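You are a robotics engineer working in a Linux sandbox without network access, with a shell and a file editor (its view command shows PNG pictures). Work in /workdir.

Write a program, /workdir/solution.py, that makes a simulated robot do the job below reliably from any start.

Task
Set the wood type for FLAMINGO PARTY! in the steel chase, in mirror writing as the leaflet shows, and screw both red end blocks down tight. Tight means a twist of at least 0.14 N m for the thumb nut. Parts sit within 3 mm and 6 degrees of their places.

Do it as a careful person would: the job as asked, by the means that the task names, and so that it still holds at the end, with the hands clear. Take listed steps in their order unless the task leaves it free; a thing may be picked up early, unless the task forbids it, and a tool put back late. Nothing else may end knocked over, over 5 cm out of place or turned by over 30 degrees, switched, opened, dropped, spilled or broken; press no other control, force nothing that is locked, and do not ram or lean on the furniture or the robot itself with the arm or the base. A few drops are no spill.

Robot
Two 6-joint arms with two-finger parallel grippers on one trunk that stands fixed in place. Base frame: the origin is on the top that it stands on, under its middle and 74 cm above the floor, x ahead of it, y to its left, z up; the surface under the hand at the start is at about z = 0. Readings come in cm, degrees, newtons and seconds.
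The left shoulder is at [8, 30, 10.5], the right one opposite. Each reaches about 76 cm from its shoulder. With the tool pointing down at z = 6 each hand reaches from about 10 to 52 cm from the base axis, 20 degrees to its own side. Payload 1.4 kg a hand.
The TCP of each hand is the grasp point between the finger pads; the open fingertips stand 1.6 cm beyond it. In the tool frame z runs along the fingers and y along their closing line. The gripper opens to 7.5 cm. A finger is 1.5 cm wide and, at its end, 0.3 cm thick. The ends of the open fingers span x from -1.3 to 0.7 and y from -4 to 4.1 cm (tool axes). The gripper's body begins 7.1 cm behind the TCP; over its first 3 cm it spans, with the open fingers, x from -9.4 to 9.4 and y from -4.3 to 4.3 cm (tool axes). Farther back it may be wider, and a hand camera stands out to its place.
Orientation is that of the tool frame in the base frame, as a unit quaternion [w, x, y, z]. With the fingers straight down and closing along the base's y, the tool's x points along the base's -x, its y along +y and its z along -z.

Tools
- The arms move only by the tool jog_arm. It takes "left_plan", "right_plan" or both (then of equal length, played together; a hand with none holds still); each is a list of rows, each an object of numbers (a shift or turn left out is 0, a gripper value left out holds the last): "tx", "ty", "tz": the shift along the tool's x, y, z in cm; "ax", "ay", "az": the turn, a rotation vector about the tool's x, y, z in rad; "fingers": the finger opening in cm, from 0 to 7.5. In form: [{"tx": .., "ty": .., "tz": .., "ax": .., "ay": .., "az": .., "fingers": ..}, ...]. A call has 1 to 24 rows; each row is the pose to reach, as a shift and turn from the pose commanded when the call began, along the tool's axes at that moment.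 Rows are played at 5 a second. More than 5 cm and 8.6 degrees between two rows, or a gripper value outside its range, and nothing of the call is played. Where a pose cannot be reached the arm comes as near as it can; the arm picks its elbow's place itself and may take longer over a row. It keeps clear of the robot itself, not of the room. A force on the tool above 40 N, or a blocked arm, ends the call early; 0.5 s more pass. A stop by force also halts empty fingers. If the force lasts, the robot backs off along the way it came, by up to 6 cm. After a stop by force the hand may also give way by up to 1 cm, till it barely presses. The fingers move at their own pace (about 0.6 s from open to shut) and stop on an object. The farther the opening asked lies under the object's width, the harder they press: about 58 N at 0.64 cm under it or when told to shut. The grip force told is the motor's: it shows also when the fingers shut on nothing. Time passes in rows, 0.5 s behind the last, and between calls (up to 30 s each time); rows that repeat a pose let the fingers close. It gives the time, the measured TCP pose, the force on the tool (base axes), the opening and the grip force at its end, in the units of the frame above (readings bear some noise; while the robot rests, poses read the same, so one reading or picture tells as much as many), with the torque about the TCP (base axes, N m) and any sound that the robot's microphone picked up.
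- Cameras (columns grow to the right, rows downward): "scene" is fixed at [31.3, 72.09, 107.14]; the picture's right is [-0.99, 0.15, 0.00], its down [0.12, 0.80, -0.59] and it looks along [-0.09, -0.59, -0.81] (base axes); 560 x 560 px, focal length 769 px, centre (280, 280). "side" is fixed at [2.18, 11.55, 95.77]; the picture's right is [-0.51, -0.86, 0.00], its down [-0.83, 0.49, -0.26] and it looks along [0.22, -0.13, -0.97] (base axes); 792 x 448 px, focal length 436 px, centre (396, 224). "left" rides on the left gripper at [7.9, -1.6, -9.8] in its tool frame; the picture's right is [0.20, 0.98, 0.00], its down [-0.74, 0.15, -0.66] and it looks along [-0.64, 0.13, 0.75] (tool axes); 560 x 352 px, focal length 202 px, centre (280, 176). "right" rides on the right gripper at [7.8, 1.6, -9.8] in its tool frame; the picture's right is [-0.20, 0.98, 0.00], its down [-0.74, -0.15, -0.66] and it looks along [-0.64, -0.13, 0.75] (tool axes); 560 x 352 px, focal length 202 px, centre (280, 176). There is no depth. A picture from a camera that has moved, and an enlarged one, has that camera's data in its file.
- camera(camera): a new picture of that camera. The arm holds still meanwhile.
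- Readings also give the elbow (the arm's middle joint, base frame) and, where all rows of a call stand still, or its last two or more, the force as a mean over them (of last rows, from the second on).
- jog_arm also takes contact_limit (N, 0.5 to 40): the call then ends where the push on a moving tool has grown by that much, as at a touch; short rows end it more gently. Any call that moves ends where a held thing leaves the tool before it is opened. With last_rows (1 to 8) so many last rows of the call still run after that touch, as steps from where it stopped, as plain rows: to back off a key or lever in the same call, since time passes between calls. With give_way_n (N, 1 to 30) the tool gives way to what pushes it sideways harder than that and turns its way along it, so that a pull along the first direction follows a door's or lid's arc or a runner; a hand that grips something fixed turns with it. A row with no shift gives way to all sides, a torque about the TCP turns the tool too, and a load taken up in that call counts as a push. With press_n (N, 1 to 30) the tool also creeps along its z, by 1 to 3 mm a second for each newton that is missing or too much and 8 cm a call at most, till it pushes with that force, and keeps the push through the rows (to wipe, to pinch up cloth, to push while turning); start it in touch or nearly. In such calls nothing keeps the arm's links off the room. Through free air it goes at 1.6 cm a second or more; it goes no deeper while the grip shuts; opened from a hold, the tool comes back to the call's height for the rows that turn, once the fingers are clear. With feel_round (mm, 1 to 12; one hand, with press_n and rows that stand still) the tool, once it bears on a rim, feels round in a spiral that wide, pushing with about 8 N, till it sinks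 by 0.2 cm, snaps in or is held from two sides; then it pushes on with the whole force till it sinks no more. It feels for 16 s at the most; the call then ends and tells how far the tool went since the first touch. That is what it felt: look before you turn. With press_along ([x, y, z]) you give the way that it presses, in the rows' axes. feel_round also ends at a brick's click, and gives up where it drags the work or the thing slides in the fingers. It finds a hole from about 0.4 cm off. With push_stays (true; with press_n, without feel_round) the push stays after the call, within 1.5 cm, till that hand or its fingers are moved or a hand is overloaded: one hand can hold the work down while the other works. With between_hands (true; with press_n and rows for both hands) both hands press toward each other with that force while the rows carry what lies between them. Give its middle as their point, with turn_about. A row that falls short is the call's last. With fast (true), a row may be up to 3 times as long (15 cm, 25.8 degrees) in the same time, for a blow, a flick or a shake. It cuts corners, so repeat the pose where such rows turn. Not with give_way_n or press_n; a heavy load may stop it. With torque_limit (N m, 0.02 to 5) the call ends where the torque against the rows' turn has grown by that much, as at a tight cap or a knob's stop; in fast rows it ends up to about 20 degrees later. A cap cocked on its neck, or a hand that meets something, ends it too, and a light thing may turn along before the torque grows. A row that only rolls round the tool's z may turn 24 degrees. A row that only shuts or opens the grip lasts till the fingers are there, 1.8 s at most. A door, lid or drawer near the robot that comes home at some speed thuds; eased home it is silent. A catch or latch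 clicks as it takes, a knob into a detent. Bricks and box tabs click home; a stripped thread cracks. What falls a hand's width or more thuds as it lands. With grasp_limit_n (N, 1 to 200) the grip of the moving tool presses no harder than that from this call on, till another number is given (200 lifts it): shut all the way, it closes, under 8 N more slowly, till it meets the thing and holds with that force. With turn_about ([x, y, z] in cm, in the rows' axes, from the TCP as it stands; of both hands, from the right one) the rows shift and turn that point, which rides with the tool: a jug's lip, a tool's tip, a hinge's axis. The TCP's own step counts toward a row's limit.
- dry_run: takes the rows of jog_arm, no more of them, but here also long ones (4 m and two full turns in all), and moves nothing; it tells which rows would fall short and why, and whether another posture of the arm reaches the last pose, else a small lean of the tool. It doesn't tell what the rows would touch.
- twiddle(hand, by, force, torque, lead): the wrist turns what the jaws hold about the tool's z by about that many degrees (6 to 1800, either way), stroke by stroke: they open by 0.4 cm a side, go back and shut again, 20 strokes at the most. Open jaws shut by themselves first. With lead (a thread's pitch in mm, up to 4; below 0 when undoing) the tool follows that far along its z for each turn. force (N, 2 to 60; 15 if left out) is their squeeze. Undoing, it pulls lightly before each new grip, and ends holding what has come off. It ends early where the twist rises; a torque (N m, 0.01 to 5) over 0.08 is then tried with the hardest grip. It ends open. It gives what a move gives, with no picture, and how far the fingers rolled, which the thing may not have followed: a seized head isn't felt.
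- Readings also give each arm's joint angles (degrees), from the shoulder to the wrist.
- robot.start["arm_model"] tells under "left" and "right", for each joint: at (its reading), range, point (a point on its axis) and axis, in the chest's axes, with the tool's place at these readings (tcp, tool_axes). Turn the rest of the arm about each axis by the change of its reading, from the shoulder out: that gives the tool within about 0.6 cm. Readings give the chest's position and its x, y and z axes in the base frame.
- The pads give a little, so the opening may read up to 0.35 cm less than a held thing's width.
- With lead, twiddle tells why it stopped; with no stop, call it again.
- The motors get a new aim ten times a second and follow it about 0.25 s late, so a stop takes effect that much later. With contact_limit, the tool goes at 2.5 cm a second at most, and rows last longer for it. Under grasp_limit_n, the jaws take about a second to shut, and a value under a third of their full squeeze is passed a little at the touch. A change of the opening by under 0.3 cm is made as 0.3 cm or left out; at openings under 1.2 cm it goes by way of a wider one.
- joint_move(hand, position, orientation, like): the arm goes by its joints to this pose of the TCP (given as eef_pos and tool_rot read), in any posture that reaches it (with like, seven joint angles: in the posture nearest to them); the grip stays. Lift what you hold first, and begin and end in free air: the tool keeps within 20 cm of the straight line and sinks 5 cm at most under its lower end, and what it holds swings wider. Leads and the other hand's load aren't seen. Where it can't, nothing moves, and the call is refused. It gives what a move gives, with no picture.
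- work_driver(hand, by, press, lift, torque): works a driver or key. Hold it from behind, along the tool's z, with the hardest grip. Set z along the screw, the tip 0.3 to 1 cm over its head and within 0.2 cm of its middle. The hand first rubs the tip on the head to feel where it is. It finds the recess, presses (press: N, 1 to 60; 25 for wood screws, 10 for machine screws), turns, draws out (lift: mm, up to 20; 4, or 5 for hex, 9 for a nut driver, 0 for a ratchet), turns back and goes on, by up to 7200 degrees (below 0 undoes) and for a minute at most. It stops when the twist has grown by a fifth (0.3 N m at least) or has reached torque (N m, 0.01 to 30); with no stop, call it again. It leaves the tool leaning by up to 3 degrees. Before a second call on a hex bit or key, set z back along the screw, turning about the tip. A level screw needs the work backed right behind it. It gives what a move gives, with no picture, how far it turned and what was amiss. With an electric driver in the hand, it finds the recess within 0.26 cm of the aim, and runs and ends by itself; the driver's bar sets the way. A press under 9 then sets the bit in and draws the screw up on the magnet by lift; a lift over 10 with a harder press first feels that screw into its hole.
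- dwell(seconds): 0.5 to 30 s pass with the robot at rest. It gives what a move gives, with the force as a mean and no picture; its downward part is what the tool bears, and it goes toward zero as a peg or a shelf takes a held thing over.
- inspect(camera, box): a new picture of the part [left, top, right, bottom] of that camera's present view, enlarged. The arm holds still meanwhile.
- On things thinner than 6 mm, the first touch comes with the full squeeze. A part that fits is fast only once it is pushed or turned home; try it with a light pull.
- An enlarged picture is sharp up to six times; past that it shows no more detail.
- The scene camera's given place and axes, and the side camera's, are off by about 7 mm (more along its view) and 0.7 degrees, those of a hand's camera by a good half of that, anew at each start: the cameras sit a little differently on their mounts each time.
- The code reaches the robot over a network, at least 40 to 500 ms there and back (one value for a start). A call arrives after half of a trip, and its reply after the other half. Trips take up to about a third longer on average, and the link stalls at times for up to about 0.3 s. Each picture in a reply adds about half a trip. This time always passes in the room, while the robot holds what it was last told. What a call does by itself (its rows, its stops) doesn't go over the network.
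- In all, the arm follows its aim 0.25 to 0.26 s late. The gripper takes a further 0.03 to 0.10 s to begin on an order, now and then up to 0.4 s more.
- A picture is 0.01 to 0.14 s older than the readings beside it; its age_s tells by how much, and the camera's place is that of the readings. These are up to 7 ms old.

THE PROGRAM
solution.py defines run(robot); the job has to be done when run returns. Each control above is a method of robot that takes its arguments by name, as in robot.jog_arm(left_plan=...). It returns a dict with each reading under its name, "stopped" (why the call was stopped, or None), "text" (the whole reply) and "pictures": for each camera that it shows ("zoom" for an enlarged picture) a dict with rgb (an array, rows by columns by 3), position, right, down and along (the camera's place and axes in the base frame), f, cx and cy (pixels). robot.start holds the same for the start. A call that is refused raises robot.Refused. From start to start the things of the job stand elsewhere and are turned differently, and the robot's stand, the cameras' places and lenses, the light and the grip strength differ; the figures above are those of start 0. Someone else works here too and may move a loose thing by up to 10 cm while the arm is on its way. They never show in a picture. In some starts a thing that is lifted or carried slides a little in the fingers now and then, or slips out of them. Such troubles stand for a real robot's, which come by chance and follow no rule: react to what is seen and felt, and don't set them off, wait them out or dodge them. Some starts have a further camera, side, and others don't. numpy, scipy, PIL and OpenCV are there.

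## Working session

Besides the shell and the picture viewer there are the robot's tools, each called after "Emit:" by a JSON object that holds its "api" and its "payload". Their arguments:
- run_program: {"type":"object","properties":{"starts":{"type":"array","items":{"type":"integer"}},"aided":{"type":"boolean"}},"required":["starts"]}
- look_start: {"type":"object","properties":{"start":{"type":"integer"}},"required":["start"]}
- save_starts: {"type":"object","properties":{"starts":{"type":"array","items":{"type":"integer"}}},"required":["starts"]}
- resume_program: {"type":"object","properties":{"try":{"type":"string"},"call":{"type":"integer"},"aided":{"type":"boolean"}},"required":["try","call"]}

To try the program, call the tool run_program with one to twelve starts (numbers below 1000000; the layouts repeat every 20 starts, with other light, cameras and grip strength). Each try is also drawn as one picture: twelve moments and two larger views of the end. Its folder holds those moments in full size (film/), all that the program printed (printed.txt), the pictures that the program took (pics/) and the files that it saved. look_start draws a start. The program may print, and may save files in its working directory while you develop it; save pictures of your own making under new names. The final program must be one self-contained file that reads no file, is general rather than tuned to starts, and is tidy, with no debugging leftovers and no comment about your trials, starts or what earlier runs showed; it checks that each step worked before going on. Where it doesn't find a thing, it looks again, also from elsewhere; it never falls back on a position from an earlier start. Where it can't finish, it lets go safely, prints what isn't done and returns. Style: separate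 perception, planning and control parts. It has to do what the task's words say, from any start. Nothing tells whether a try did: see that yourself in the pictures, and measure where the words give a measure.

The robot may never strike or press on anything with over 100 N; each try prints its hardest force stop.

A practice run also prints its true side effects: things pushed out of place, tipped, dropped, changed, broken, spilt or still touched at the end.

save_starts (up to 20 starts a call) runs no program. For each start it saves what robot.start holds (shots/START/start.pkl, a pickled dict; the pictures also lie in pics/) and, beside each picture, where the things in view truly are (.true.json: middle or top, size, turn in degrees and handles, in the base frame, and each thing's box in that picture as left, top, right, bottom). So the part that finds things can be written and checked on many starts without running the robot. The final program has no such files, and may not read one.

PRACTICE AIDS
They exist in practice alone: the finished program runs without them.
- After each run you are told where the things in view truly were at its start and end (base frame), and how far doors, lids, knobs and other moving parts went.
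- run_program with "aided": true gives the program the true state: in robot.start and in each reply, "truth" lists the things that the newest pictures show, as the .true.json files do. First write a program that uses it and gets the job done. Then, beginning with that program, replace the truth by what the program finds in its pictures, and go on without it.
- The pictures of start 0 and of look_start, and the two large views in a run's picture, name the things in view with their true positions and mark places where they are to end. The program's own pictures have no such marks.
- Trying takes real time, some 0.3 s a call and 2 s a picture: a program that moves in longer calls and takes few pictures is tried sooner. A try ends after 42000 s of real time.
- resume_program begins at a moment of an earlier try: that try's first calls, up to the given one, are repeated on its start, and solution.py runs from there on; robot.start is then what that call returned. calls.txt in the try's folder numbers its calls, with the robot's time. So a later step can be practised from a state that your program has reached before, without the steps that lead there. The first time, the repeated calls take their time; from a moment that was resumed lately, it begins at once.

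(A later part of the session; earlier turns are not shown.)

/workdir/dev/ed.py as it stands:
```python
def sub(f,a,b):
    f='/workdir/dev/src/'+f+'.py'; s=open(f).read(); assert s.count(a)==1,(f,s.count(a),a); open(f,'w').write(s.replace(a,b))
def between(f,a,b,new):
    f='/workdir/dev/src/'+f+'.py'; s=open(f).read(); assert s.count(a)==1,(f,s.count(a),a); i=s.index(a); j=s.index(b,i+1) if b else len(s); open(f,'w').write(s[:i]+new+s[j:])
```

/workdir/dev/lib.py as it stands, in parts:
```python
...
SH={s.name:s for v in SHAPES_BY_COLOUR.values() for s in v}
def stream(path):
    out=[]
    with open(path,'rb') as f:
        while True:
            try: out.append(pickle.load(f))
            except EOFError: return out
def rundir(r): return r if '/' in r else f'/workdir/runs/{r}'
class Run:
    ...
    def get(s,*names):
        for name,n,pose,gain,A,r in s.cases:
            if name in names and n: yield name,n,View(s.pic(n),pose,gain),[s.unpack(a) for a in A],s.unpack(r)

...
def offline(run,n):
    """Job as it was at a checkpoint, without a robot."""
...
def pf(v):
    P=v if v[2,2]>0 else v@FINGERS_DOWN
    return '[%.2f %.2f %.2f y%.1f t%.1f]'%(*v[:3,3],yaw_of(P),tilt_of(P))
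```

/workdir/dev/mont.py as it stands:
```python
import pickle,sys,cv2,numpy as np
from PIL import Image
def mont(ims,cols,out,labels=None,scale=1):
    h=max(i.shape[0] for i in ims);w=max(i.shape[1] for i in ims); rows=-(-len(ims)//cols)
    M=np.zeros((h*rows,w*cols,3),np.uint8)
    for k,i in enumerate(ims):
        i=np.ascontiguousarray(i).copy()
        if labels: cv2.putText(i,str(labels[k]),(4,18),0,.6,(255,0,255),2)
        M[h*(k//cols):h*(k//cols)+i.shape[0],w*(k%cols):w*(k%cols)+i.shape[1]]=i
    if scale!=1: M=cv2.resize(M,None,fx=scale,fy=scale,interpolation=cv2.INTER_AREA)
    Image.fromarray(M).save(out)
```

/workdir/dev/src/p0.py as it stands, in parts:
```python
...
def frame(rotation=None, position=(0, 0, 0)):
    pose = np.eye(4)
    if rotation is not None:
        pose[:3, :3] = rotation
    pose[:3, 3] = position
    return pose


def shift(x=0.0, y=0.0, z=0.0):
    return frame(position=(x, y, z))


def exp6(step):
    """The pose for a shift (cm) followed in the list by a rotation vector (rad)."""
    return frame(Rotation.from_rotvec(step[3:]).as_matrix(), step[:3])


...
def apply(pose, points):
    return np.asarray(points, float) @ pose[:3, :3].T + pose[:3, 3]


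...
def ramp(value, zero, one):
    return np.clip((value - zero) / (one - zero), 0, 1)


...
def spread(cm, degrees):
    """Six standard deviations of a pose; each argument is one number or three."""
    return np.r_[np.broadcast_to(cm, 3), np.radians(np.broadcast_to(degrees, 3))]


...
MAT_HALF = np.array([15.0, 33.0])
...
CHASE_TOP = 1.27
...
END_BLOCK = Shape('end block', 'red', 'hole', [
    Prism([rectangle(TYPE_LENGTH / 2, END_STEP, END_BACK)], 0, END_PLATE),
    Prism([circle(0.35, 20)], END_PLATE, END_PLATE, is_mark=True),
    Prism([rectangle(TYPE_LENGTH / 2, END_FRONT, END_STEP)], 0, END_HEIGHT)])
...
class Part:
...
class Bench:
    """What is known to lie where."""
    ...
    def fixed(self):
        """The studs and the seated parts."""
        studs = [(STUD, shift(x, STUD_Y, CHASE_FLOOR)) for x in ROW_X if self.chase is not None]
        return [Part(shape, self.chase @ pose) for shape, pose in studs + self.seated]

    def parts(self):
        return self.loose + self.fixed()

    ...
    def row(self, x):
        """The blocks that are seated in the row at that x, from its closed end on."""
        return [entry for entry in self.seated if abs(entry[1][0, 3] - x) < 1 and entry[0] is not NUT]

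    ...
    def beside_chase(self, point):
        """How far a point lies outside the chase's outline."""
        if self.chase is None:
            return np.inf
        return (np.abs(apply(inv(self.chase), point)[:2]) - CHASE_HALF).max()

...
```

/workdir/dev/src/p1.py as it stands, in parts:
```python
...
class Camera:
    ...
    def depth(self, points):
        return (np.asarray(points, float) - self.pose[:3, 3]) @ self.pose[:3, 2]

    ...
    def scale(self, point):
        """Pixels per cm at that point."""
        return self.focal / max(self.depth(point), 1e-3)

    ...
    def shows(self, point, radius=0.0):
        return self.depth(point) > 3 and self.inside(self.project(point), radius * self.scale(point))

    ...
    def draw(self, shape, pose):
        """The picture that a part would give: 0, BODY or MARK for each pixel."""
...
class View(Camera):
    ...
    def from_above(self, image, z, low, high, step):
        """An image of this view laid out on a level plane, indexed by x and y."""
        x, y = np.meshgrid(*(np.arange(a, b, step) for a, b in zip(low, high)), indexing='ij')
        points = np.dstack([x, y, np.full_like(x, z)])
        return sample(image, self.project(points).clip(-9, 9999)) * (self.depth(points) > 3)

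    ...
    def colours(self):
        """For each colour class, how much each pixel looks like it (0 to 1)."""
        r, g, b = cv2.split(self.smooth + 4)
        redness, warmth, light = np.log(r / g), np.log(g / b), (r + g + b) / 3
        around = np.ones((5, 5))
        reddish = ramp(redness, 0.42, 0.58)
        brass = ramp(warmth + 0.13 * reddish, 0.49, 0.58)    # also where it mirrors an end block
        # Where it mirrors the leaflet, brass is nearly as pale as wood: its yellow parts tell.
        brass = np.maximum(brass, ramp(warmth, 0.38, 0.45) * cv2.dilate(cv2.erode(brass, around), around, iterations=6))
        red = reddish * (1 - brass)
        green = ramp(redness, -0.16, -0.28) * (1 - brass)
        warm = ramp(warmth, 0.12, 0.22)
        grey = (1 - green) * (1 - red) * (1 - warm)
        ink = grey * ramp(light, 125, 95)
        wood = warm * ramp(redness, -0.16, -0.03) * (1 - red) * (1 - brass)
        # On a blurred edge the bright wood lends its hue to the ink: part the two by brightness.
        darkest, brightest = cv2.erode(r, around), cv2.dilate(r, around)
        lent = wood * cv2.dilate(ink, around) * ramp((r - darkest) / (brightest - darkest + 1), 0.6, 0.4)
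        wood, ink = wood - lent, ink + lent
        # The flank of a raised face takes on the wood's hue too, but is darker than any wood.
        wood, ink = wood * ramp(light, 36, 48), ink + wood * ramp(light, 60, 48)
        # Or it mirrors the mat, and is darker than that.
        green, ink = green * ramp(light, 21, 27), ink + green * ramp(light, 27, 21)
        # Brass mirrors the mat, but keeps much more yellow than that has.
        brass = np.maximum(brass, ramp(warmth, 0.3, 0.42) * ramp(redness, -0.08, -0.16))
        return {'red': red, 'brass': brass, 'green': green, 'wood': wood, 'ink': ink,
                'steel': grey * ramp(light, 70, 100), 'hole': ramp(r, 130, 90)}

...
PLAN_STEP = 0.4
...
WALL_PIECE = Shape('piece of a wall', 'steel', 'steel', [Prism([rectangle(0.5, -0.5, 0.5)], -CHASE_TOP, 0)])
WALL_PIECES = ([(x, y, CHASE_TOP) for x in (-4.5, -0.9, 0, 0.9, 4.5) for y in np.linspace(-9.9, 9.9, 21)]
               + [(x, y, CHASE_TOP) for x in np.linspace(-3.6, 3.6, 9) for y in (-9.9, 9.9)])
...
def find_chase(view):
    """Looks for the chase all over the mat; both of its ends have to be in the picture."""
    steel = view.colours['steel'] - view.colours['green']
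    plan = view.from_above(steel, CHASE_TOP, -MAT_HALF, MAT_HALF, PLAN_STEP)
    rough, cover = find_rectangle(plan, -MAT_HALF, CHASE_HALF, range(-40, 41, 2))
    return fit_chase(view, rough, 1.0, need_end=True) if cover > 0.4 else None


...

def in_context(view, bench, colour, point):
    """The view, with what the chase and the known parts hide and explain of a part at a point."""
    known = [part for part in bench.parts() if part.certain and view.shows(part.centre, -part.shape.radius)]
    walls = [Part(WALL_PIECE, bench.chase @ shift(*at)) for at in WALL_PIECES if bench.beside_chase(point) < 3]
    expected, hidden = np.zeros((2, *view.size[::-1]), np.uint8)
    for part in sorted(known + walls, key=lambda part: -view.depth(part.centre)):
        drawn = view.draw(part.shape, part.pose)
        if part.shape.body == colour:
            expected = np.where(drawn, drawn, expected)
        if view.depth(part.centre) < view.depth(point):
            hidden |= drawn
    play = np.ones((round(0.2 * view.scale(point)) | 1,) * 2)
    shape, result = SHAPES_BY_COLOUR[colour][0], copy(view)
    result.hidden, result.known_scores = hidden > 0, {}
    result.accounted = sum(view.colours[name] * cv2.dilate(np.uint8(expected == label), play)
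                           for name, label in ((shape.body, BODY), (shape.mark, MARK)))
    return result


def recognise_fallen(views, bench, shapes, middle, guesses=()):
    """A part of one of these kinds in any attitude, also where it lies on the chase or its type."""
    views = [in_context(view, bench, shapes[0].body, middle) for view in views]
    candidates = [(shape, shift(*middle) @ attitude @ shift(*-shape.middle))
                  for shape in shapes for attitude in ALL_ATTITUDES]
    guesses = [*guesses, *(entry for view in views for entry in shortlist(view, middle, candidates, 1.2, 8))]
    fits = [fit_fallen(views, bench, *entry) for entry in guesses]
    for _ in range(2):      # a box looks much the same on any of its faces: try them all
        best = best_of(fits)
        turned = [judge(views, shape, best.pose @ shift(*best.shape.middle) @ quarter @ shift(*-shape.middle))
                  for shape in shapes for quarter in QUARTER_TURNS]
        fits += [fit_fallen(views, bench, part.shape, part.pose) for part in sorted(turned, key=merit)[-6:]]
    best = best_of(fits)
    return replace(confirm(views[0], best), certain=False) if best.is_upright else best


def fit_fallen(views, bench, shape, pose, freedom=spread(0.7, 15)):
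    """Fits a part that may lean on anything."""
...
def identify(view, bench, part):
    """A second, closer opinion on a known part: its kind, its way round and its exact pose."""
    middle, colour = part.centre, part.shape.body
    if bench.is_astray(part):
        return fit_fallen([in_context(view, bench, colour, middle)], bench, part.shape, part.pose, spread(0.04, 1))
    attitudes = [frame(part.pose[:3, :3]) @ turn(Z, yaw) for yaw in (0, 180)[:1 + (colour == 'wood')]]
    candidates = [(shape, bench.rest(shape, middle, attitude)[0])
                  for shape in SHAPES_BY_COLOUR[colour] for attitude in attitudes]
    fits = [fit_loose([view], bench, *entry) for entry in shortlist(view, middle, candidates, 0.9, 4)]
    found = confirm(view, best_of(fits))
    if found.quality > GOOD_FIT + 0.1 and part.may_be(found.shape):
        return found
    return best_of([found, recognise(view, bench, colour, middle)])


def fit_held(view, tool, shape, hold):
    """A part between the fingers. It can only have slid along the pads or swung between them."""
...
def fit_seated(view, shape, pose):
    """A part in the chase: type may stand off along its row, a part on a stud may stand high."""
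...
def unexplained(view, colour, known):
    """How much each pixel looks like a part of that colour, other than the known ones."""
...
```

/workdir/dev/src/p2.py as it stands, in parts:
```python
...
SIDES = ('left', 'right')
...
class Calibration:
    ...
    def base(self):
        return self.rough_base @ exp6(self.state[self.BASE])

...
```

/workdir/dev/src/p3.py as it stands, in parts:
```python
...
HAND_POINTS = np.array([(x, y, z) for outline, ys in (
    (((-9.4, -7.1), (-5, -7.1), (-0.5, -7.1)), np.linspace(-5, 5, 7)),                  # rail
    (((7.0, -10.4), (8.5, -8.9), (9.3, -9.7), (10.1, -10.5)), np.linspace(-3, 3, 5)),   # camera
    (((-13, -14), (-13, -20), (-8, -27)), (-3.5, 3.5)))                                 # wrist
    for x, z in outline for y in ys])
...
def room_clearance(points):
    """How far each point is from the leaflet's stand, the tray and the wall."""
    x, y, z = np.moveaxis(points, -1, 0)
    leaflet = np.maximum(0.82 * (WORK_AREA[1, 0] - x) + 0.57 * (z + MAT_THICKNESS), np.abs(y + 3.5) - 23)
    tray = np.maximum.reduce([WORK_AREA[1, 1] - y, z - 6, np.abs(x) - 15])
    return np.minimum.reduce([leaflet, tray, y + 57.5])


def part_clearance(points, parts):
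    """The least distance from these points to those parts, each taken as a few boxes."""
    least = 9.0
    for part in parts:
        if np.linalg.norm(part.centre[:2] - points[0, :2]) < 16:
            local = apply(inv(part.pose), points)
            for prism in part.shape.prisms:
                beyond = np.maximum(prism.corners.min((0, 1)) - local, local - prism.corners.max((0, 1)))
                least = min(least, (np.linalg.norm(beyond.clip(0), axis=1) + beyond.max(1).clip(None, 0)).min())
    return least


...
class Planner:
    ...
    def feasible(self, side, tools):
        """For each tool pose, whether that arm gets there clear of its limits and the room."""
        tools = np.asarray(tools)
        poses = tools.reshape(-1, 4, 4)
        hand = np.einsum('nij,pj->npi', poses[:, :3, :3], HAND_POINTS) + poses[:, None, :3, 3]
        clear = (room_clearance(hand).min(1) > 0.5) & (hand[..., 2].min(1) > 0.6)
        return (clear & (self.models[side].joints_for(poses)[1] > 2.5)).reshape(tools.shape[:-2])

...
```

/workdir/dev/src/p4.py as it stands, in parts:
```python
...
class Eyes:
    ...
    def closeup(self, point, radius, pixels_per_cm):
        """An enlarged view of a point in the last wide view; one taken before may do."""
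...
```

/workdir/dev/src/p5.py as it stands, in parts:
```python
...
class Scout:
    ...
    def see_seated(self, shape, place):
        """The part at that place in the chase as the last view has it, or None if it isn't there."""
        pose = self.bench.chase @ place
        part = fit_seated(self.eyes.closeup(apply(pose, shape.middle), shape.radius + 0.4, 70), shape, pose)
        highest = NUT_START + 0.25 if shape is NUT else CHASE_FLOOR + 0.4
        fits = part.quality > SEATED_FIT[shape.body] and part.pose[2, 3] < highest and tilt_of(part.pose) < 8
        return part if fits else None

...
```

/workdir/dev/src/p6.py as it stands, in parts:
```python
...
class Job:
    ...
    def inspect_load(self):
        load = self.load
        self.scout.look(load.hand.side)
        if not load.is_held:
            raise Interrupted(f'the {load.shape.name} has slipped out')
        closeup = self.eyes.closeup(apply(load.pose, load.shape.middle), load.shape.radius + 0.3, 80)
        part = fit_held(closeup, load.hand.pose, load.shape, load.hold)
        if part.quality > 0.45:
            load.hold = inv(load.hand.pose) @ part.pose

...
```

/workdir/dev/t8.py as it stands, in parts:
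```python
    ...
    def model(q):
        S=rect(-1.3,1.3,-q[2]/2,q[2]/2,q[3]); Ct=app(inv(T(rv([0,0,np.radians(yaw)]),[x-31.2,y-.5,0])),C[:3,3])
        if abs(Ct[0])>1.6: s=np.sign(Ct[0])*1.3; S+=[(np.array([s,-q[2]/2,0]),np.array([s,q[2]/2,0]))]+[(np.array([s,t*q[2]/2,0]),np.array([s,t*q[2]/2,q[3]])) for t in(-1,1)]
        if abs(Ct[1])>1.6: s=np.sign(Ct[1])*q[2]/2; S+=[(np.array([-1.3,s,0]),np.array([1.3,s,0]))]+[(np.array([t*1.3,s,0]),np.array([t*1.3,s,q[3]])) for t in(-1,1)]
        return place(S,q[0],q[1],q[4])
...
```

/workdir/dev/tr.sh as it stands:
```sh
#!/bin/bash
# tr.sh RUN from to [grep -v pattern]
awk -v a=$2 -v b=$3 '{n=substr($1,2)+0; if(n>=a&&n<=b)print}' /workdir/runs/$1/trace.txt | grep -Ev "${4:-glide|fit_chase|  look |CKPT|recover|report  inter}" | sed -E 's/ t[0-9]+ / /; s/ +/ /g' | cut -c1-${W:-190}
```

View /workdir/runs/028_start13/film.png

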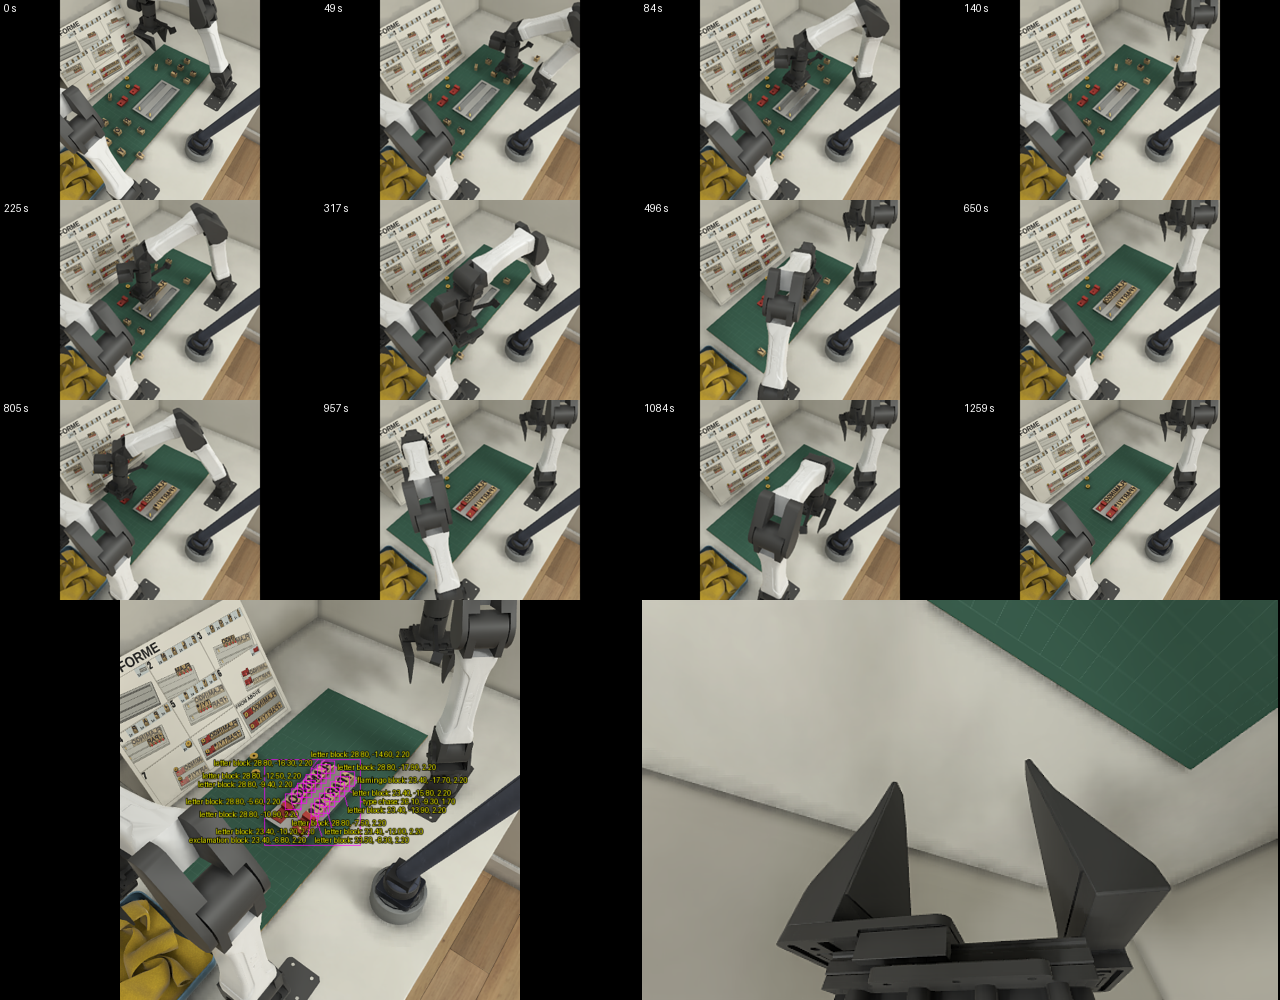

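```bash
cd /workdir/dev; grep -l "leant" ../runs/*/trace.txt; python - <<'E'
from ed import *
sub('p1','''def in_context(view, bench, colour, point):
    """The view, with what the chase and the known parts hide and explain of a part at a point."""
    known = [part for part in bench.parts() if part.certain and view.shows(part.centre, -part.shape.radius)]
    walls = [Part(WALL_PIECE, bench.chase @ shift(*at)) for at in WALL_PIECES if bench.beside_chase(point) < 3]
    expected, hidden = np.zeros((2, *view.size[::-1]), np.uint8)
    for part in sorted(known + walls, key=lambda part: -view.depth(part.centre)):
''','''def surroundings(bench, point):
    """The parts that are known for certain, and the chase's walls if a point lies near them."""
    walls = [Part(WALL_PIECE, bench.chase @ shift(*at)) for at in WALL_PIECES if bench.beside_chase(point) < 3]
    return [part for part in bench.parts() if part.certain] + walls


def behind_type(view, bench, shape, pose):
    """The view of a part at its seat. An end block lies so low that the set type may hide some of it."""
    if shape is not END_BLOCK:
        return view
    blocks = [part for part in bench.fixed() if part.shape.body == 'wood']
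    return in_context(view, blocks, shape.body, apply(pose, shape.middle))


def in_context(view, others, colour, point):
    """The view, with what those other parts hide and explain of a part at a point."""
    shown = [part for part in others if view.shows(part.centre, -part.shape.radius)]
    expected, hidden = np.zeros((2, *view.size[::-1]), np.uint8)
    for part in sorted(shown, key=lambda part: -view.depth(part.centre)):
''')
sub('p1','''in_context(view, bench, shapes[0].body, middle) for''','''in_context(view, surroundings(bench, middle), shapes[0].body, middle) for''')
sub('p1','''        return fit_fallen([in_context(view, bench, colour, middle)], bench, part.shape, part.pose, spread(0.04, 1))
''','''        view = in_context(view, surroundings(bench, middle), colour, middle)
        return fit_fallen([view], bench, part.shape, part.pose, spread(0.04, 1))
''')
sub('p6','''        part = fit_held(closeup, load.hand.pose, load.shape, load.hold)
''','''        part = fit_held(behind_type(closeup, self.bench, load.shape, load.pose), load.hand.pose, load.shape, load.hold)
''')
sub('p5','''        part = fit_seated(self.eyes.closeup(apply(pose, shape.middle), shape.radius + 0.4, 70), shape, pose)
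''','''        closeup = self.eyes.closeup(apply(pose, shape.middle), shape.radius + 0.4, 70)
        part = fit_seated(behind_type(closeup, self.bench, shape, pose), shape, pose)
''')
sub('p1','''    steel = view.colours['steel'] - view.colours['green']
    plan = view.from_above(steel, CHASE_TOP, -MAT_HALF, MAT_HALF, PLAN_STEP)
''','''    filled = view.colours['steel'] + view.colours['red'] + unexplained(view, 'wood', [])
    plan = view.from_above(filled.clip(0, 1) - view.colours['green'], CHASE_TOP, -MAT_HALF, MAT_HALF, PLAN_STEP)
''')
E
cat > t60.py <<'E'
from lib import *
import sys
ims=[]
for run in sys.argv[1:]:
    r=Run(run); ck=stream(rundir(run)+'/ckpt.pkl')
    for name,n,v,A,res in r.get('fit_held','fit_seated'):
        shape=A[1] if name=='fit_held' else A[0]
        if shape is not END_BLOCK: continue
        d=[d for k,d in ck if k<=n][-1]; b=Bench(d['chase'],[],[(SH[s],p) for s,p in d['seated']])
        pose=A[0]@A[2] if name=='fit_held' else A[1]
        w=behind_type(v,b,shape,pose)
        new=globals()[name](w,*A)
        print(run[-7:],n,name,'hid %.2f'%w.hidden[v.draw(shape,pose)>0].mean(),'guess',pf(pose),'old q%.2f'%res.quality,pf(res.pose),'new q%.2f'%new.quality,pf(new.pose))
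E
python t60.py 028_start13 028_start15 028_start10 028_start14 | cut -c1-175
```

```text
../runs/024_start12/trace.txt
../runs/028_start13/trace.txt
start13 489 fit_held hid 0.00 guess [-2.29 8.30 3.31 y-0.3 t0.4] old q0.89 [-2.23 8.50 3.33 y0.5 t0.7] new q0.89 [-2.23 8.50 3.33 y0.5 t0.7]
start13 495 fit_held hid 0.06 guess [-2.39 8.47 2.08 y-0.4 t0.1] old q0.86 [-2.37 8.51 2.07 y-0.3 t0.7] new q0.89 [-2.38 8.45 2.11 y-0.6 t0.5]
start13 501 fit_held hid 0.19 guess [-2.44 8.48 1.45 y-0.3 t0.2] old q0.56 [-2.20 9.51 0.71 y-1.8 t4.9] new q0.52 [-2.45 8.47 1.42 y-1.0 t0.6]
start13 505 fit_held hid 0.19 guess [-2.27 9.25 1.17 y-0.7 t1.7] old q0.79 [-2.18 10.52 0.36 y-1.1 t16.6] new q0.69 [-2.31 9.12 1.16 y-0.2 t5.8]
start13 510 fit_seated hid 0.42 guess [-2.35 8.45 0.42 y-0.2 t0.0] old q0.30 [-2.40 8.35 0.60 y-1.1 t1.2] new q0.71 [-2.40 8.35 0.59 y-1.1 t1.2]
start13 533 fit_held hid 0.00 guess [-7.66 8.25 3.39 y-0.4 t0.3] old q0.87 [-7.63 8.37 3.36 y0.5 t0.3] new q0.87 [-7.63 8.37 3.36 y0.5 t0.3]
start13 538 fit_held hid 0.18 guess [-7.80 8.54 1.30 y-0.1 t0.4] old q0.84 [-7.69 7.86 0.29 y-2.6 t34.1] new q-0.27 [-7.63 8.67 0.83 y-2.9 t14.3]
start13 542 fit_held hid 0.62 guess [-7.70 9.40 1.36 y0.1 t2.0] old q-0.89 [-7.87 8.93 0.85 y-0.2 t5.1] new q0.30 [-7.57 6.16 -0.70 y-1.6 t47.6]
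start13 546 fit_held hid 0.60 guess [-7.73 8.99 1.41 y-0.1 t1.6] old q-0.94 [-7.88 7.36 0.93 y0.3 t5.6] new q0.04 [-7.73 8.99 1.41 y-0.1 t1.6]
start13 550 fit_held hid 0.59 guess [-7.73 8.70 1.41 y-1.2 t1.6] old q-0.97 [-8.11 6.30 0.96 y-1.2 t6.4] new q-0.01 [-7.73 8.70 1.41 y-1.2 t1.6]
start13 559 fit_held hid 0.00 guess [6.01 8.76 3.26 y-0.6 t1.3] old q0.25 [6.02 8.75 3.26 y-0.5 t1.1] new q0.25 [6.02 8.75 3.26 y-0.5 t1.1]
start13 585 fit_held hid 0.00 guess [-7.76 8.43 3.35 y-0.3 t0.4] old q0.88 [-7.72 8.53 3.31 y0.2 t0.9] new q0.88 [-7.72 8.53 3.31 y0.2 t0.9]
start13 590 fit_held hid 0.07 guess [-7.82 8.46 2.04 y-0.1 t0.3] old q0.86 [-7.80 8.57 2.05 y0.2 t0.3] new q0.88 [-7.81 8.50 2.09 y-0.2 t1.7]
start13 596 fit_held hid 0.20 guess [-7.77 8.42 1.44 y-0.2 t0.1] old q0.76 [-7.70 8.07 0.43 y-1.3 t31.2] new q0.81 [-7.60 8.96 0.91 y-2.7 t12.8]
start13 600 fit_held hid 0.51 guess [-7.70 9.47 1.48 y0.7 t2.5] old q-0.78 [-7.82 7.79 0.67 y-0.8 t11.8] new q0.04 [-7.70 9.47 1.48 y0.7 t2.5]
start13 604 fit_held hid 0.50 guess [-7.77 9.08 1.53 y0.5 t1.9] old q-0.80 [-7.83 7.68 0.44 y1.3 t16.1] new q0.02 [-7.74 9.06 1.53 y0.7 t2.1]
start13 608 fit_held hid 0.49 guess [-7.72 8.71 1.54 y-0.7 t0.9] old q-0.77 [-7.77 7.70 0.35 y0.8 t17.6] new q-0.00 [-7.73 8.73 1.54 y-0.8 t0.8]
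start13 617 fit_held hid 0.00 guess [6.18 8.80 3.43 y-0.4 t0.6] old q0.22 [6.19 8.77 3.42 y-0.4 t1.4] new q0.22 [6.19 8.77 3.42 y-0.4 t1.4]
start13 645 fit_held hid 0.00 guess [-7.60 8.42 3.39 y-0.2 t0.6] old q0.90 [-7.55 8.63 3.42 y0.4 t0.8] new q0.90 [-7.55 8.63 3.42 y0.4 t0.8]
start13 650 fit_held hid 0.12 guess [-7.65 8.58 1.37 y-0.3 t0.3] old q0.69 [-7.65 8.56 1.40 y-0.4 t0.6] new q0.69 [-7.65 8.56 1.40 y-0.4 t0.5]
start13 654 fit_held hid 0.17 guess [-7.65 8.54 1.13 y-0.5 t0.7] old q0.86 [-7.45 7.93 -0.21 y-2.1 t37.7] new q0.65 [-7.62 7.32 2.34 y-2.1 t14.0]
start13 659 fit_seated hid 0.22 guess [-7.74 8.49 0.42 y-0.2 t0.0] old q0.83 [-7.76 8.50 1.12 y-1.2 t2.7] new q0.87 [-7.74 8.47 1.10 y-0.9 t3.8]Traceback (most recent call last):
  File "/workdir/dev/t60.py", line 11, in <module>
    w=behind_type(v,b,shape,pose)
  File "/workdir/dev/src/p1.py", line 525, in behind_type
    return in_context(view, blocks, shape.body, apply(pose, shape.middle))
  File "/workdir/dev/src/p1.py", line 538, in in_context
    play = np.ones((round(0.2 * view.scale(point)) | 1,) * 2)
    a = empty(shape, dtype, order, device=device)
numpy._core._exceptions._ArrayMemoryError: Unable to allocate 12.2 GiB for an array with shape (40501, 40501) and data type float64
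```

```bash
cd /workdir/dev; python - <<'E'
from ed import *
sub('p1',"""'hole': ramp(r, 130, 90)}""","""'hole': np.maximum(ramp(r, 130, 90), brass)}    # a stud may fill it""")
sub('p1',"""self.focal / max(self.depth(point), 1e-3)""","""self.focal / max(self.depth(point), 2)""")
E
python t60.py 028_start13 028_start15 028_start10 028_start14 | cut -c1-175
```

```text
start13 489 fit_held hid 0.00 guess [-2.29 8.30 3.31 y-0.3 t0.4] old q0.89 [-2.23 8.50 3.33 y0.5 t0.7] new q0.89 [-2.23 8.50 3.33 y0.5 t0.7]
start13 495 fit_held hid 0.06 guess [-2.39 8.47 2.08 y-0.4 t0.1] old q0.86 [-2.37 8.51 2.07 y-0.3 t0.7] new q0.89 [-2.38 8.45 2.11 y-0.6 t0.5]
start13 501 fit_held hid 0.19 guess [-2.44 8.48 1.45 y-0.3 t0.2] old q0.56 [-2.20 9.51 0.71 y-1.8 t4.9] new q0.80 [-2.45 8.47 1.42 y-1.0 t0.6]
start13 505 fit_held hid 0.19 guess [-2.27 9.25 1.17 y-0.7 t1.7] old q0.79 [-2.18 10.52 0.36 y-1.1 t16.6] new q0.83 [-2.31 9.11 1.16 y-0.2 t6.1]
start13 510 fit_seated hid 0.42 guess [-2.35 8.45 0.42 y-0.2 t0.0] old q0.30 [-2.40 8.35 0.60 y-1.1 t1.2] new q0.71 [-2.40 8.35 0.59 y-1.1 t1.2]
start13 533 fit_held hid 0.00 guess [-7.66 8.25 3.39 y-0.4 t0.3] old q0.87 [-7.63 8.37 3.36 y0.5 t0.3] new q0.87 [-7.63 8.37 3.36 y0.5 t0.3]
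start13 538 fit_held hid 0.18 guess [-7.80 8.54 1.30 y-0.1 t0.4] old q0.84 [-7.69 7.86 0.29 y-2.6 t34.1] new q0.82 [-7.80 8.53 1.31 y-0.3 t0.8]
start13 542 fit_held hid 0.62 guess [-7.70 9.40 1.36 y0.1 t2.0] old q-0.89 [-7.87 8.93 0.85 y-0.2 t5.1] new q0.30 [-7.57 6.16 -0.70 y-1.6 t47.6]
start13 546 fit_held hid 0.60 guess [-7.73 8.99 1.41 y-0.1 t1.6] old q-0.94 [-7.88 7.36 0.93 y0.3 t5.6] new q0.04 [-7.73 8.99 1.41 y-0.1 t1.6]
start13 550 fit_held hid 0.59 guess [-7.73 8.70 1.41 y-1.2 t1.6] old q-0.97 [-8.11 6.30 0.96 y-1.2 t6.4] new q-0.01 [-7.73 8.70 1.41 y-1.2 t1.6]
start13 559 fit_held hid 0.00 guess [6.01 8.76 3.26 y-0.6 t1.3] old q0.25 [6.02 8.75 3.26 y-0.5 t1.1] new q0.25 [6.02 8.75 3.26 y-0.5 t1.1]
start13 585 fit_held hid 0.00 guess [-7.76 8.43 3.35 y-0.3 t0.4] old q0.88 [-7.72 8.53 3.31 y0.2 t0.9] new q0.88 [-7.72 8.53 3.31 y0.2 t0.9]
start13 590 fit_held hid 0.07 guess [-7.82 8.46 2.04 y-0.1 t0.3] old q0.86 [-7.80 8.57 2.05 y0.2 t0.3] new q0.88 [-7.81 8.50 2.09 y-0.2 t1.7]
start13 596 fit_held hid 0.20 guess [-7.77 8.42 1.44 y-0.2 t0.1] old q0.76 [-7.70 8.07 0.43 y-1.3 t31.2] new q0.78 [-7.80 8.38 1.42 y-1.0 t1.6]
start13 600 fit_held hid 0.51 guess [-7.70 9.47 1.48 y0.7 t2.5] old q-0.78 [-7.82 7.79 0.67 y-0.8 t11.8] new q0.04 [-7.70 9.47 1.48 y0.7 t2.5]
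start13 604 fit_held hid 0.50 guess [-7.77 9.08 1.53 y0.5 t1.9] old q-0.80 [-7.83 7.68 0.44 y1.3 t16.1] new q0.02 [-7.74 9.06 1.53 y0.7 t2.1]
start13 608 fit_held hid 0.49 guess [-7.72 8.71 1.54 y-0.7 t0.9] old q-0.77 [-7.77 7.70 0.35 y0.8 t17.6] new q-0.00 [-7.73 8.73 1.54 y-0.8 t0.8]
start13 617 fit_held hid 0.00 guess [6.18 8.80 3.43 y-0.4 t0.6] old q0.22 [6.19 8.77 3.42 y-0.4 t1.4] new q0.22 [6.19 8.77 3.42 y-0.4 t1.4]
start13 645 fit_held hid 0.00 guess [-7.60 8.42 3.39 y-0.2 t0.6] old q0.90 [-7.55 8.63 3.42 y0.4 t0.8] new q0.90 [-7.55 8.63 3.42 y0.4 t0.8]
start13 650 fit_held hid 0.12 guess [-7.65 8.58 1.37 y-0.3 t0.3] old q0.69 [-7.65 8.56 1.40 y-0.4 t0.6] new q0.87 [-7.65 8.56 1.39 y-0.4 t0.8]
start13 654 fit_held hid 0.17 guess [-7.65 8.54 1.13 y-0.5 t0.7] old q0.86 [-7.45 7.93 -0.21 y-2.1 t37.7] new q0.85 [-7.64 8.54 1.16 y-0.7 t0.9]
start13 659 fit_seated hid 0.22 guess [-7.74 8.49 0.42 y-0.2 t0.0] old q0.83 [-7.76 8.50 1.12 y-1.2 t2.7] new q0.87 [-7.74 8.47 1.10 y-0.9 t3.8]
start13 738 fit_seated hid nan guess [-7.74 8.49 0.42 y-0.2 t0.0] old q-0.50 [-7.74 8.49 0.42 y-0.2 t0.0] new q-0.50 [-7.74 8.49 0.42 y-0.2 t0.0]
start13 817 fit_seated hid nan guess [-7.74 8.49 0.42 y-0.2 t0.0] old q-0.50 [-7.74 8.49 0.42 y-0.2 t0.0] new q-0.50 [-7.74 8.49 0.42 y-0.2 t0.0]
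start15 448 fit_held hid 0.00 guess [-2.30 8.51 3.27 y-0.3 t0.4] old q0.87 [-2.26 8.60 3.24 y0.0 t0.4] new q0.87 [-2.26 8.60 3.24 y0.0 t0.4]
start15 453 fit_held hid 0.16 guess [-2.43 8.60 1.54 y-0.2 t0.2] old q0.77 [-2.25 9.34 1.05 y-2.3 t4.1] new q0.83 [-2.44 8.57 1.56 y-0.4 t0.7]
start15 459 fit_seated hid 0.40 guess [-2.35 8.49 0.42 y-0.1 t0.0] old q0.36 [-2.40 8.43 0.54 y-0.4 t0.3] new q0.71 [-2.40 8.43 0.54 y-0.4 t0.3]
start15 482 fit_held hid 0.00 guess [-7.61 8.44 3.24 y-0.4 t0.2] old q0.84 [-7.61 8.71 3.26 y0.9 t0.3] new q0.84 [-7.61 8.71 3.26 y0.9 t0.3]
start15 487 fit_held hid 0.19 guess [-7.82 8.61 1.31 y-0.2 t0.1] old q0.83 [-7.70 8.27 0.18 y-1.2 t30.5] new q0.79 [-7.83 8.59 1.31 y-0.3 t1.1]
start15 491 fit_held hid 0.60 guess [-7.71 9.68 1.28 y0.9 t2.8] old q-0.88 [-7.72 9.76 0.11 y0.9 t16.3] new q0.51 [-7.87 5.13 0.27 y0.5 t14.1]
start15 495 fit_held hid 0.59 guess [-7.71 9.25 1.29 y0.3 t1.7] old q-0.87 [-7.71 9.91 0.19 y0.7 t13.2] new q0.45 [-8.01 4.88 0.43 y0.4 t14.6]
start15 499 fit_held hid 0.62 guess [-7.66 8.92 1.28 y-0.8 t1.4] old q-0.98 [-7.86 7.38 0.45 y-0.7 t12.8] new q0.01 [-7.66 8.92 1.28 y-0.8 t1.4]
start15 508 fit_held hid 0.00 guess [6.07 4.90 3.41 y-0.5 t1.2] old q0.15 [6.09 4.92 3.42 y-0.4 t2.3] new q0.15 [6.09 4.92 3.42 y-0.4 t2.3]
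start15 534 fit_held hid 0.00 guess [-7.73 8.61 3.30 y-0.2 t0.2] old q0.88 [-7.69 8.77 3.31 y0.2 t0.7] new q0.88 [-7.69 8.77 3.31 y0.2 t0.7]
start15 539 fit_held hid 0.16 guess [-7.77 8.66 1.48 y-0.1 t0.4] old q0.64 [-7.77 8.63 1.50 y-0.2 t0.8] new q0.84 [-7.77 8.64 1.49 y-0.1 t0.8]
start15 545 fit_seated hid 0.33 guess [-7.77 8.50 0.42 y-0.1 t0.0] old q0.47 [-7.80 8.45 0.54 y-0.8 t0.9] new q0.72 [-7.80 8.44 0.55 y-0.9 t1.2]
start10 528 fit_held hid 0.00 guess [-2.14 8.77 3.12 y0.3 t0.5] old q0.90 [-2.09 8.50 3.18 y-0.5 t1.3] new q0.90 [-2.09 8.50 3.18 y-0.5 t1.3]
start10 534 fit_held hid 0.00 guess [-1.97 17.07 3.42 y-0.5 t0.2] old q0.92 [-1.97 17.06 3.41 y-0.5 t0.3] new q0.92 [-1.97 17.06 3.41 y-0.5 t0.3]
start10 566 fit_held hid 0.00 guess [-2.36 8.62 3.41 y0.4 t0.2] old q0.93 [-2.33 8.47 3.43 y0.2 t0.2] new q0.93 [-2.33 8.47 3.43 y0.2 t0.2]
start10 571 fit_held hid 0.00 guess [-2.20 8.48 2.18 y-0.1 t0.4] old q0.92 [-2.21 8.46 2.17 y-0.2 t0.2] new q0.92 [-2.21 8.46 2.17 y-0.2 t0.2]
start10 579 fit_held hid 0.00 guess [-2.36 8.52 1.57 y-0.1 t0.4] old q0.60 [-2.35 8.44 1.48 y0.2 t0.3] new q0.91 [-2.36 8.48 1.53 y0.1 t1.0]
start10 585 fit_seated hid 0.00 guess [-2.36 8.46 0.42 y-0.0 t0.0] old q0.82 [-2.40 8.53 0.32 y0.3 t1.8] new q0.82 [-2.40 8.53 0.32 y0.3 t1.8]
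start10 611 fit_held hid 0.00 guess [-7.81 8.42 3.28 y-0.1 t0.7] old q0.94 [-7.76 8.46 3.27 y-0.4 t0.9] new q0.94 [-7.76 8.46 3.27 y-0.4 t0.9]
start10 616 fit_held hid 0.18 guess [-7.75 8.48 1.61 y-0.2 t0.5] old q0.66 [-7.75 8.48 1.61 y-0.3 t1.3] new q0.89 [-7.74 8.48 1.61 y-0.3 t1.3]
start10 620 fit_held hid 0.26 guess [-7.69 8.52 1.18 y-0.0 t0.8] old q0.85 [-7.67 7.98 -0.05 y-1.2 t37.1] new q0.86 [-7.68 8.52 1.19 y0.1 t1.1]
start10 625 fit_seated hid 0.35 guess [-7.76 8.46 0.42 y-0.2 t0.0] old q0.42 [-7.80 8.32 0.67 y-0.3 t0.5] new q0.73 [-7.79 8.33 0.66 y-0.6 t0.3]
start14 505 fit_held hid 0.00 guess [-2.21 8.62 3.23 y0.2 t0.5] old q0.91 [-2.14 8.34 3.33 y-0.5 t1.1] new q0.91 [-2.14 8.34 3.33 y-0.5 t1.1]
start14 512 fit_held hid 0.00 guess [-2.51 8.53 2.06 y0.1 t0.1] old q0.90 [-2.53 8.52 2.07 y-0.1 t0.7] new q0.90 [-2.53 8.52 2.07 y-0.1 t0.7]
start14 519 fit_held hid 0.00 guess [-2.04 8.54 2.28 y-0.1 t0.4] old q0.88 [-2.05 8.51 2.24 y0.3 t2.0] new q0.88 [-2.05 8.51 2.24 y0.3 t2.0]
start14 525 fit_held hid 0.00 guess [-2.31 8.55 1.60 y-0.4 t0.3] old q0.88 [-2.30 8.48 1.53 y-0.4 t0.6] new q0.88 [-2.30 8.49 1.54 y-0.4 t0.5]
start14 529 fit_held hid 0.00 guess [-2.33 8.53 1.30 y0.0 t0.2] old q-0.54 [-2.15 6.70 -0.27 y1.0 t46.1] new q0.89 [-2.31 8.48 1.24 y0.1 t0.5]
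start14 535 fit_seated hid 0.00 guess [-2.36 8.47 0.42 y-0.1 t0.0] old q0.81 [-2.39 8.55 0.36 y0.5 t1.9] new q0.81 [-2.39 8.55 0.36 y0.5 t1.9]
start14 561 fit_held hid 0.00 guess [-8.10 8.50 3.12 y-0.0 t0.7] old q0.89 [-8.04 8.46 3.08 y-0.1 t1.0] new q0.89 [-8.04 8.46 3.08 y-0.1 t1.0]
start14 566 fit_held hid 0.02 guess [-7.93 8.64 2.13 y0.2 t0.1] old q0.90 [-7.92 8.68 2.10 y0.2 t0.4] new q0.90 [-7.93 8.65 2.13 y0.1 t0.7]
start14 572 fit_held hid 0.21 guess [-7.77 8.48 1.37 y0.2 t0.1] old q0.81 [-7.62 9.23 0.87 y-0.6 t9.1] new q0.81 [-7.79 8.48 1.35 y-0.1 t0.2]
start14 576 fit_held hid 0.38 guess [-7.69 8.94 0.87 y0.0 t1.0] old q0.63 [-7.59 10.31 -0.16 y0.5 t18.0] new q0.67 [-7.75 8.80 0.80 y-0.9 t4.3]
start14 581 fit_seated hid 0.43 guess [-7.75 8.46 0.42 y-0.1 t0.0] old q0.36 [-7.80 8.42 0.54 y-0.2 t1.1] new q0.72 [-7.80 8.43 0.53 y-0.2 t1.2]/workdir/dev/t60.py:13: RuntimeWarning: Mean of empty slice.
  print(run[-7:],n,name,'hid %.2f'%w.hidden[v.draw(shape,pose)>0].mean(),'guess',pf(pose),'old q%.2f'%res.quality,pf(res.pose),'new q%.2f'%new.quality,pf(new.pose))
numpy/_core/_methods.py:144: RuntimeWarning: invalid value encountered in scalar divide
  ret = ret.dtype.type(ret / rcount)
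```

```bash
cd /workdir/dev; grep leant ../runs/024_start12/trace.txt | cut -c1-250; python - <<'E'
from ed import *
sub('p3','''def part_clearance(points, parts):''','''def is_clear(tools):
    """For each tool pose, whether the hand's body and wrist stay off the room and the bench."""
    hand = np.einsum('nij,pj->npi', tools[:, :3, :3], HAND_POINTS) + tools[:, None, :3, 3]
    return (room_clearance(hand).min(1) > 0.5) & (hand[..., 2].min(1) > 0.6)


def part_clearance(points, parts):''')
sub('p3','''        hand = np.einsum('nij,pj->npi', poses[:, :3, :3], HAND_POINTS) + poses[:, None, :3, 3]
        clear = (room_clearance(hand).min(1) > 0.5) & (hand[..., 2].min(1) > 0.6)
        return (clear & (self.models''','''        return (is_clear(poses) & (self.models''')
E
cat > t61.py <<'E'
from lib import *
import sys
for run in sys.argv[1:]:
    r=Run(run); ck=stream(rundir(run)+'/ckpt.pkl'); j,_=offline(run,ck[-1][0]); out=[]
    for side in SIDES:
        h=j.arms.hands[side]; K=h.kinematics
        def told(d):
            w,x,y,z=d[f'{side}_tool_rot']; return frame(Rotation.from_quat([x,y,z,w]).as_matrix(),d[f'{side}_eef_pos'])
        C=told(r.start); q=K.home
        for n,c in enumerate(r.calls):
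            if c and c[0]=='jog_arm' and f'{side}_plan' in c[1]:
                rows=np.array([C@exp6(np.array([row[k] for k in ('tx','ty','tz','ax','ay','az')])) for row in c[1][f'{side}_plan']])
                T=h.model.base@rows
                hand=np.einsum('nij,pj->npi',T[:,:3,:3],HAND_POINTS)+T[:,None,:3,3]
                cl=room_clearance(hand).min(1)
                if cl.min()<0.5: i=cl.argmin(); out.append(f'{n}{side[0]} {cl.min():.1f} (end {cl[-1]:.1f}) {pf(T[i])}')
                C=told(c[2])
    print(run,out)
E
python t61.py 028_start13 028_start15 028_start10 028_start14 024_start12 019_start8 019_start9 019_start4 019_start6
```

```text
#934 t1353   ! jog_arm None {'left hand out of reach, approached as far as the arm can': 'row 21 (row 21: the arm would meet the other arm; short by 0.4 cm and 0.0 degrees)', 'the right upper arm leant on something, up to 4 N': ''}
028_start13 ['736r -2.9 (end 1.8) [-6.75 -48.05 12.66 y-58.5 t4.4]', '815r -2.8 (end 1.9) [-6.89 -47.97 12.62 y-58.6 t4.4]', '895r -3.0 (end 1.7) [-6.68 -48.08 12.70 y-58.3 t4.1]']
028_start15 []
028_start10 []
028_start14 []
024_start12 []
019_start8 []
019_start9 []
019_start4 []
019_start6 []
```

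```bash
cd /workdir/dev; W=200 ./tr.sh 024_start12 928 937 'CKPT|fit_' ; python - <<'E'
from lib import *
j,_=offline('024_start12',900)
for s in SIDES: print(s,j.arms.hands[s].model.foot)
r=Run('024_start12')
for n in (933,934,935): print(n,r.calls[n][0],r.calls[n][2]['text'][:700])
E
```

```text
#928 look right V1 [-5.83 -27.99 11.56 y-4.7 t0.4]
#928 look_at [ -6 -28] -> True
#930 glide right [10.89 -28.04 8.60 y-2.6 t0.0] err [ 0.02 -0.05 0.11] [-0.2 -0.3 0.2] F [-2.1 0.5 -0.6] w 7.47
#931 look right V1 [10.95 -28.10 8.75 y-2.5 t0.5]
#931 look_at [ 10 -28] -> True
#932 glide right [-8.88 -39.00 11.10 y-32.2 t0.0] err [-0.04 -0.06 -0.03] [-0.2 0.3 0. ] F [1.7 0.2 0.5] w 7.47
#934 ! jog_arm None {'left hand out of reach, approached as far as the arm can': 'row 21 (row 21: the arm would meet the other arm; short by 0.4 cm and 0.0 degrees)', 'the right upper arm leant on som
#934 glide left [-21.63 -18.95 11.39 y-79.8 t30.0] err [1.37 0.68 0.36] [0.2 0.1 1.5] F [ 0.7 5.4 -0.2] w 7.46
#935 look left V1 [-20.17 -18.10 11.68 y-78.1 t29.5]
#935 look_at [-20 -28] -> True
left [-31.15  33.68]
right [-29.25 -26.2 ]
933 dry_run every row is in reach
934 jog_arm t: 1353.2
left_eef_pos: [15.75, -21.46, 12.59]
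left_tool_rot: [0.172, 0.619, 0.745, -0.177]
left_wrist_force: [0.7, 5.4, -0.2]
left_torque: [-0.33, 0.13, -0.06]
left_width: 7.46
left_finger_force: 0.0
left_joint angles: [78.2, 44.2, 0.0, 44.9, 62.4, 86.5, -0.3]
left_elbow: [10.21, 10.02, 29.4]
left hand out of reach, approached as far as the arm can: row 21 (row 21: the arm would meet the other arm; short by 0.4 cm and 0.0 degrees)
right_eef_pos: [26.13, -44.02, 10.93]
right_tool_rot: [-0.005, 0.232, 0.973, -0.019]
right_wrist_force: [-0.2, 0.2, 0.6]
right_torque: [0.0, 0.01, 0.0]
right_width: 7.47
right_finger_force: 0.0
right_joint angles: [-32.3, 3.6, 0.0, 104.5, 71.7, 92.3, -5.6]
right_e
935 camera taken
```

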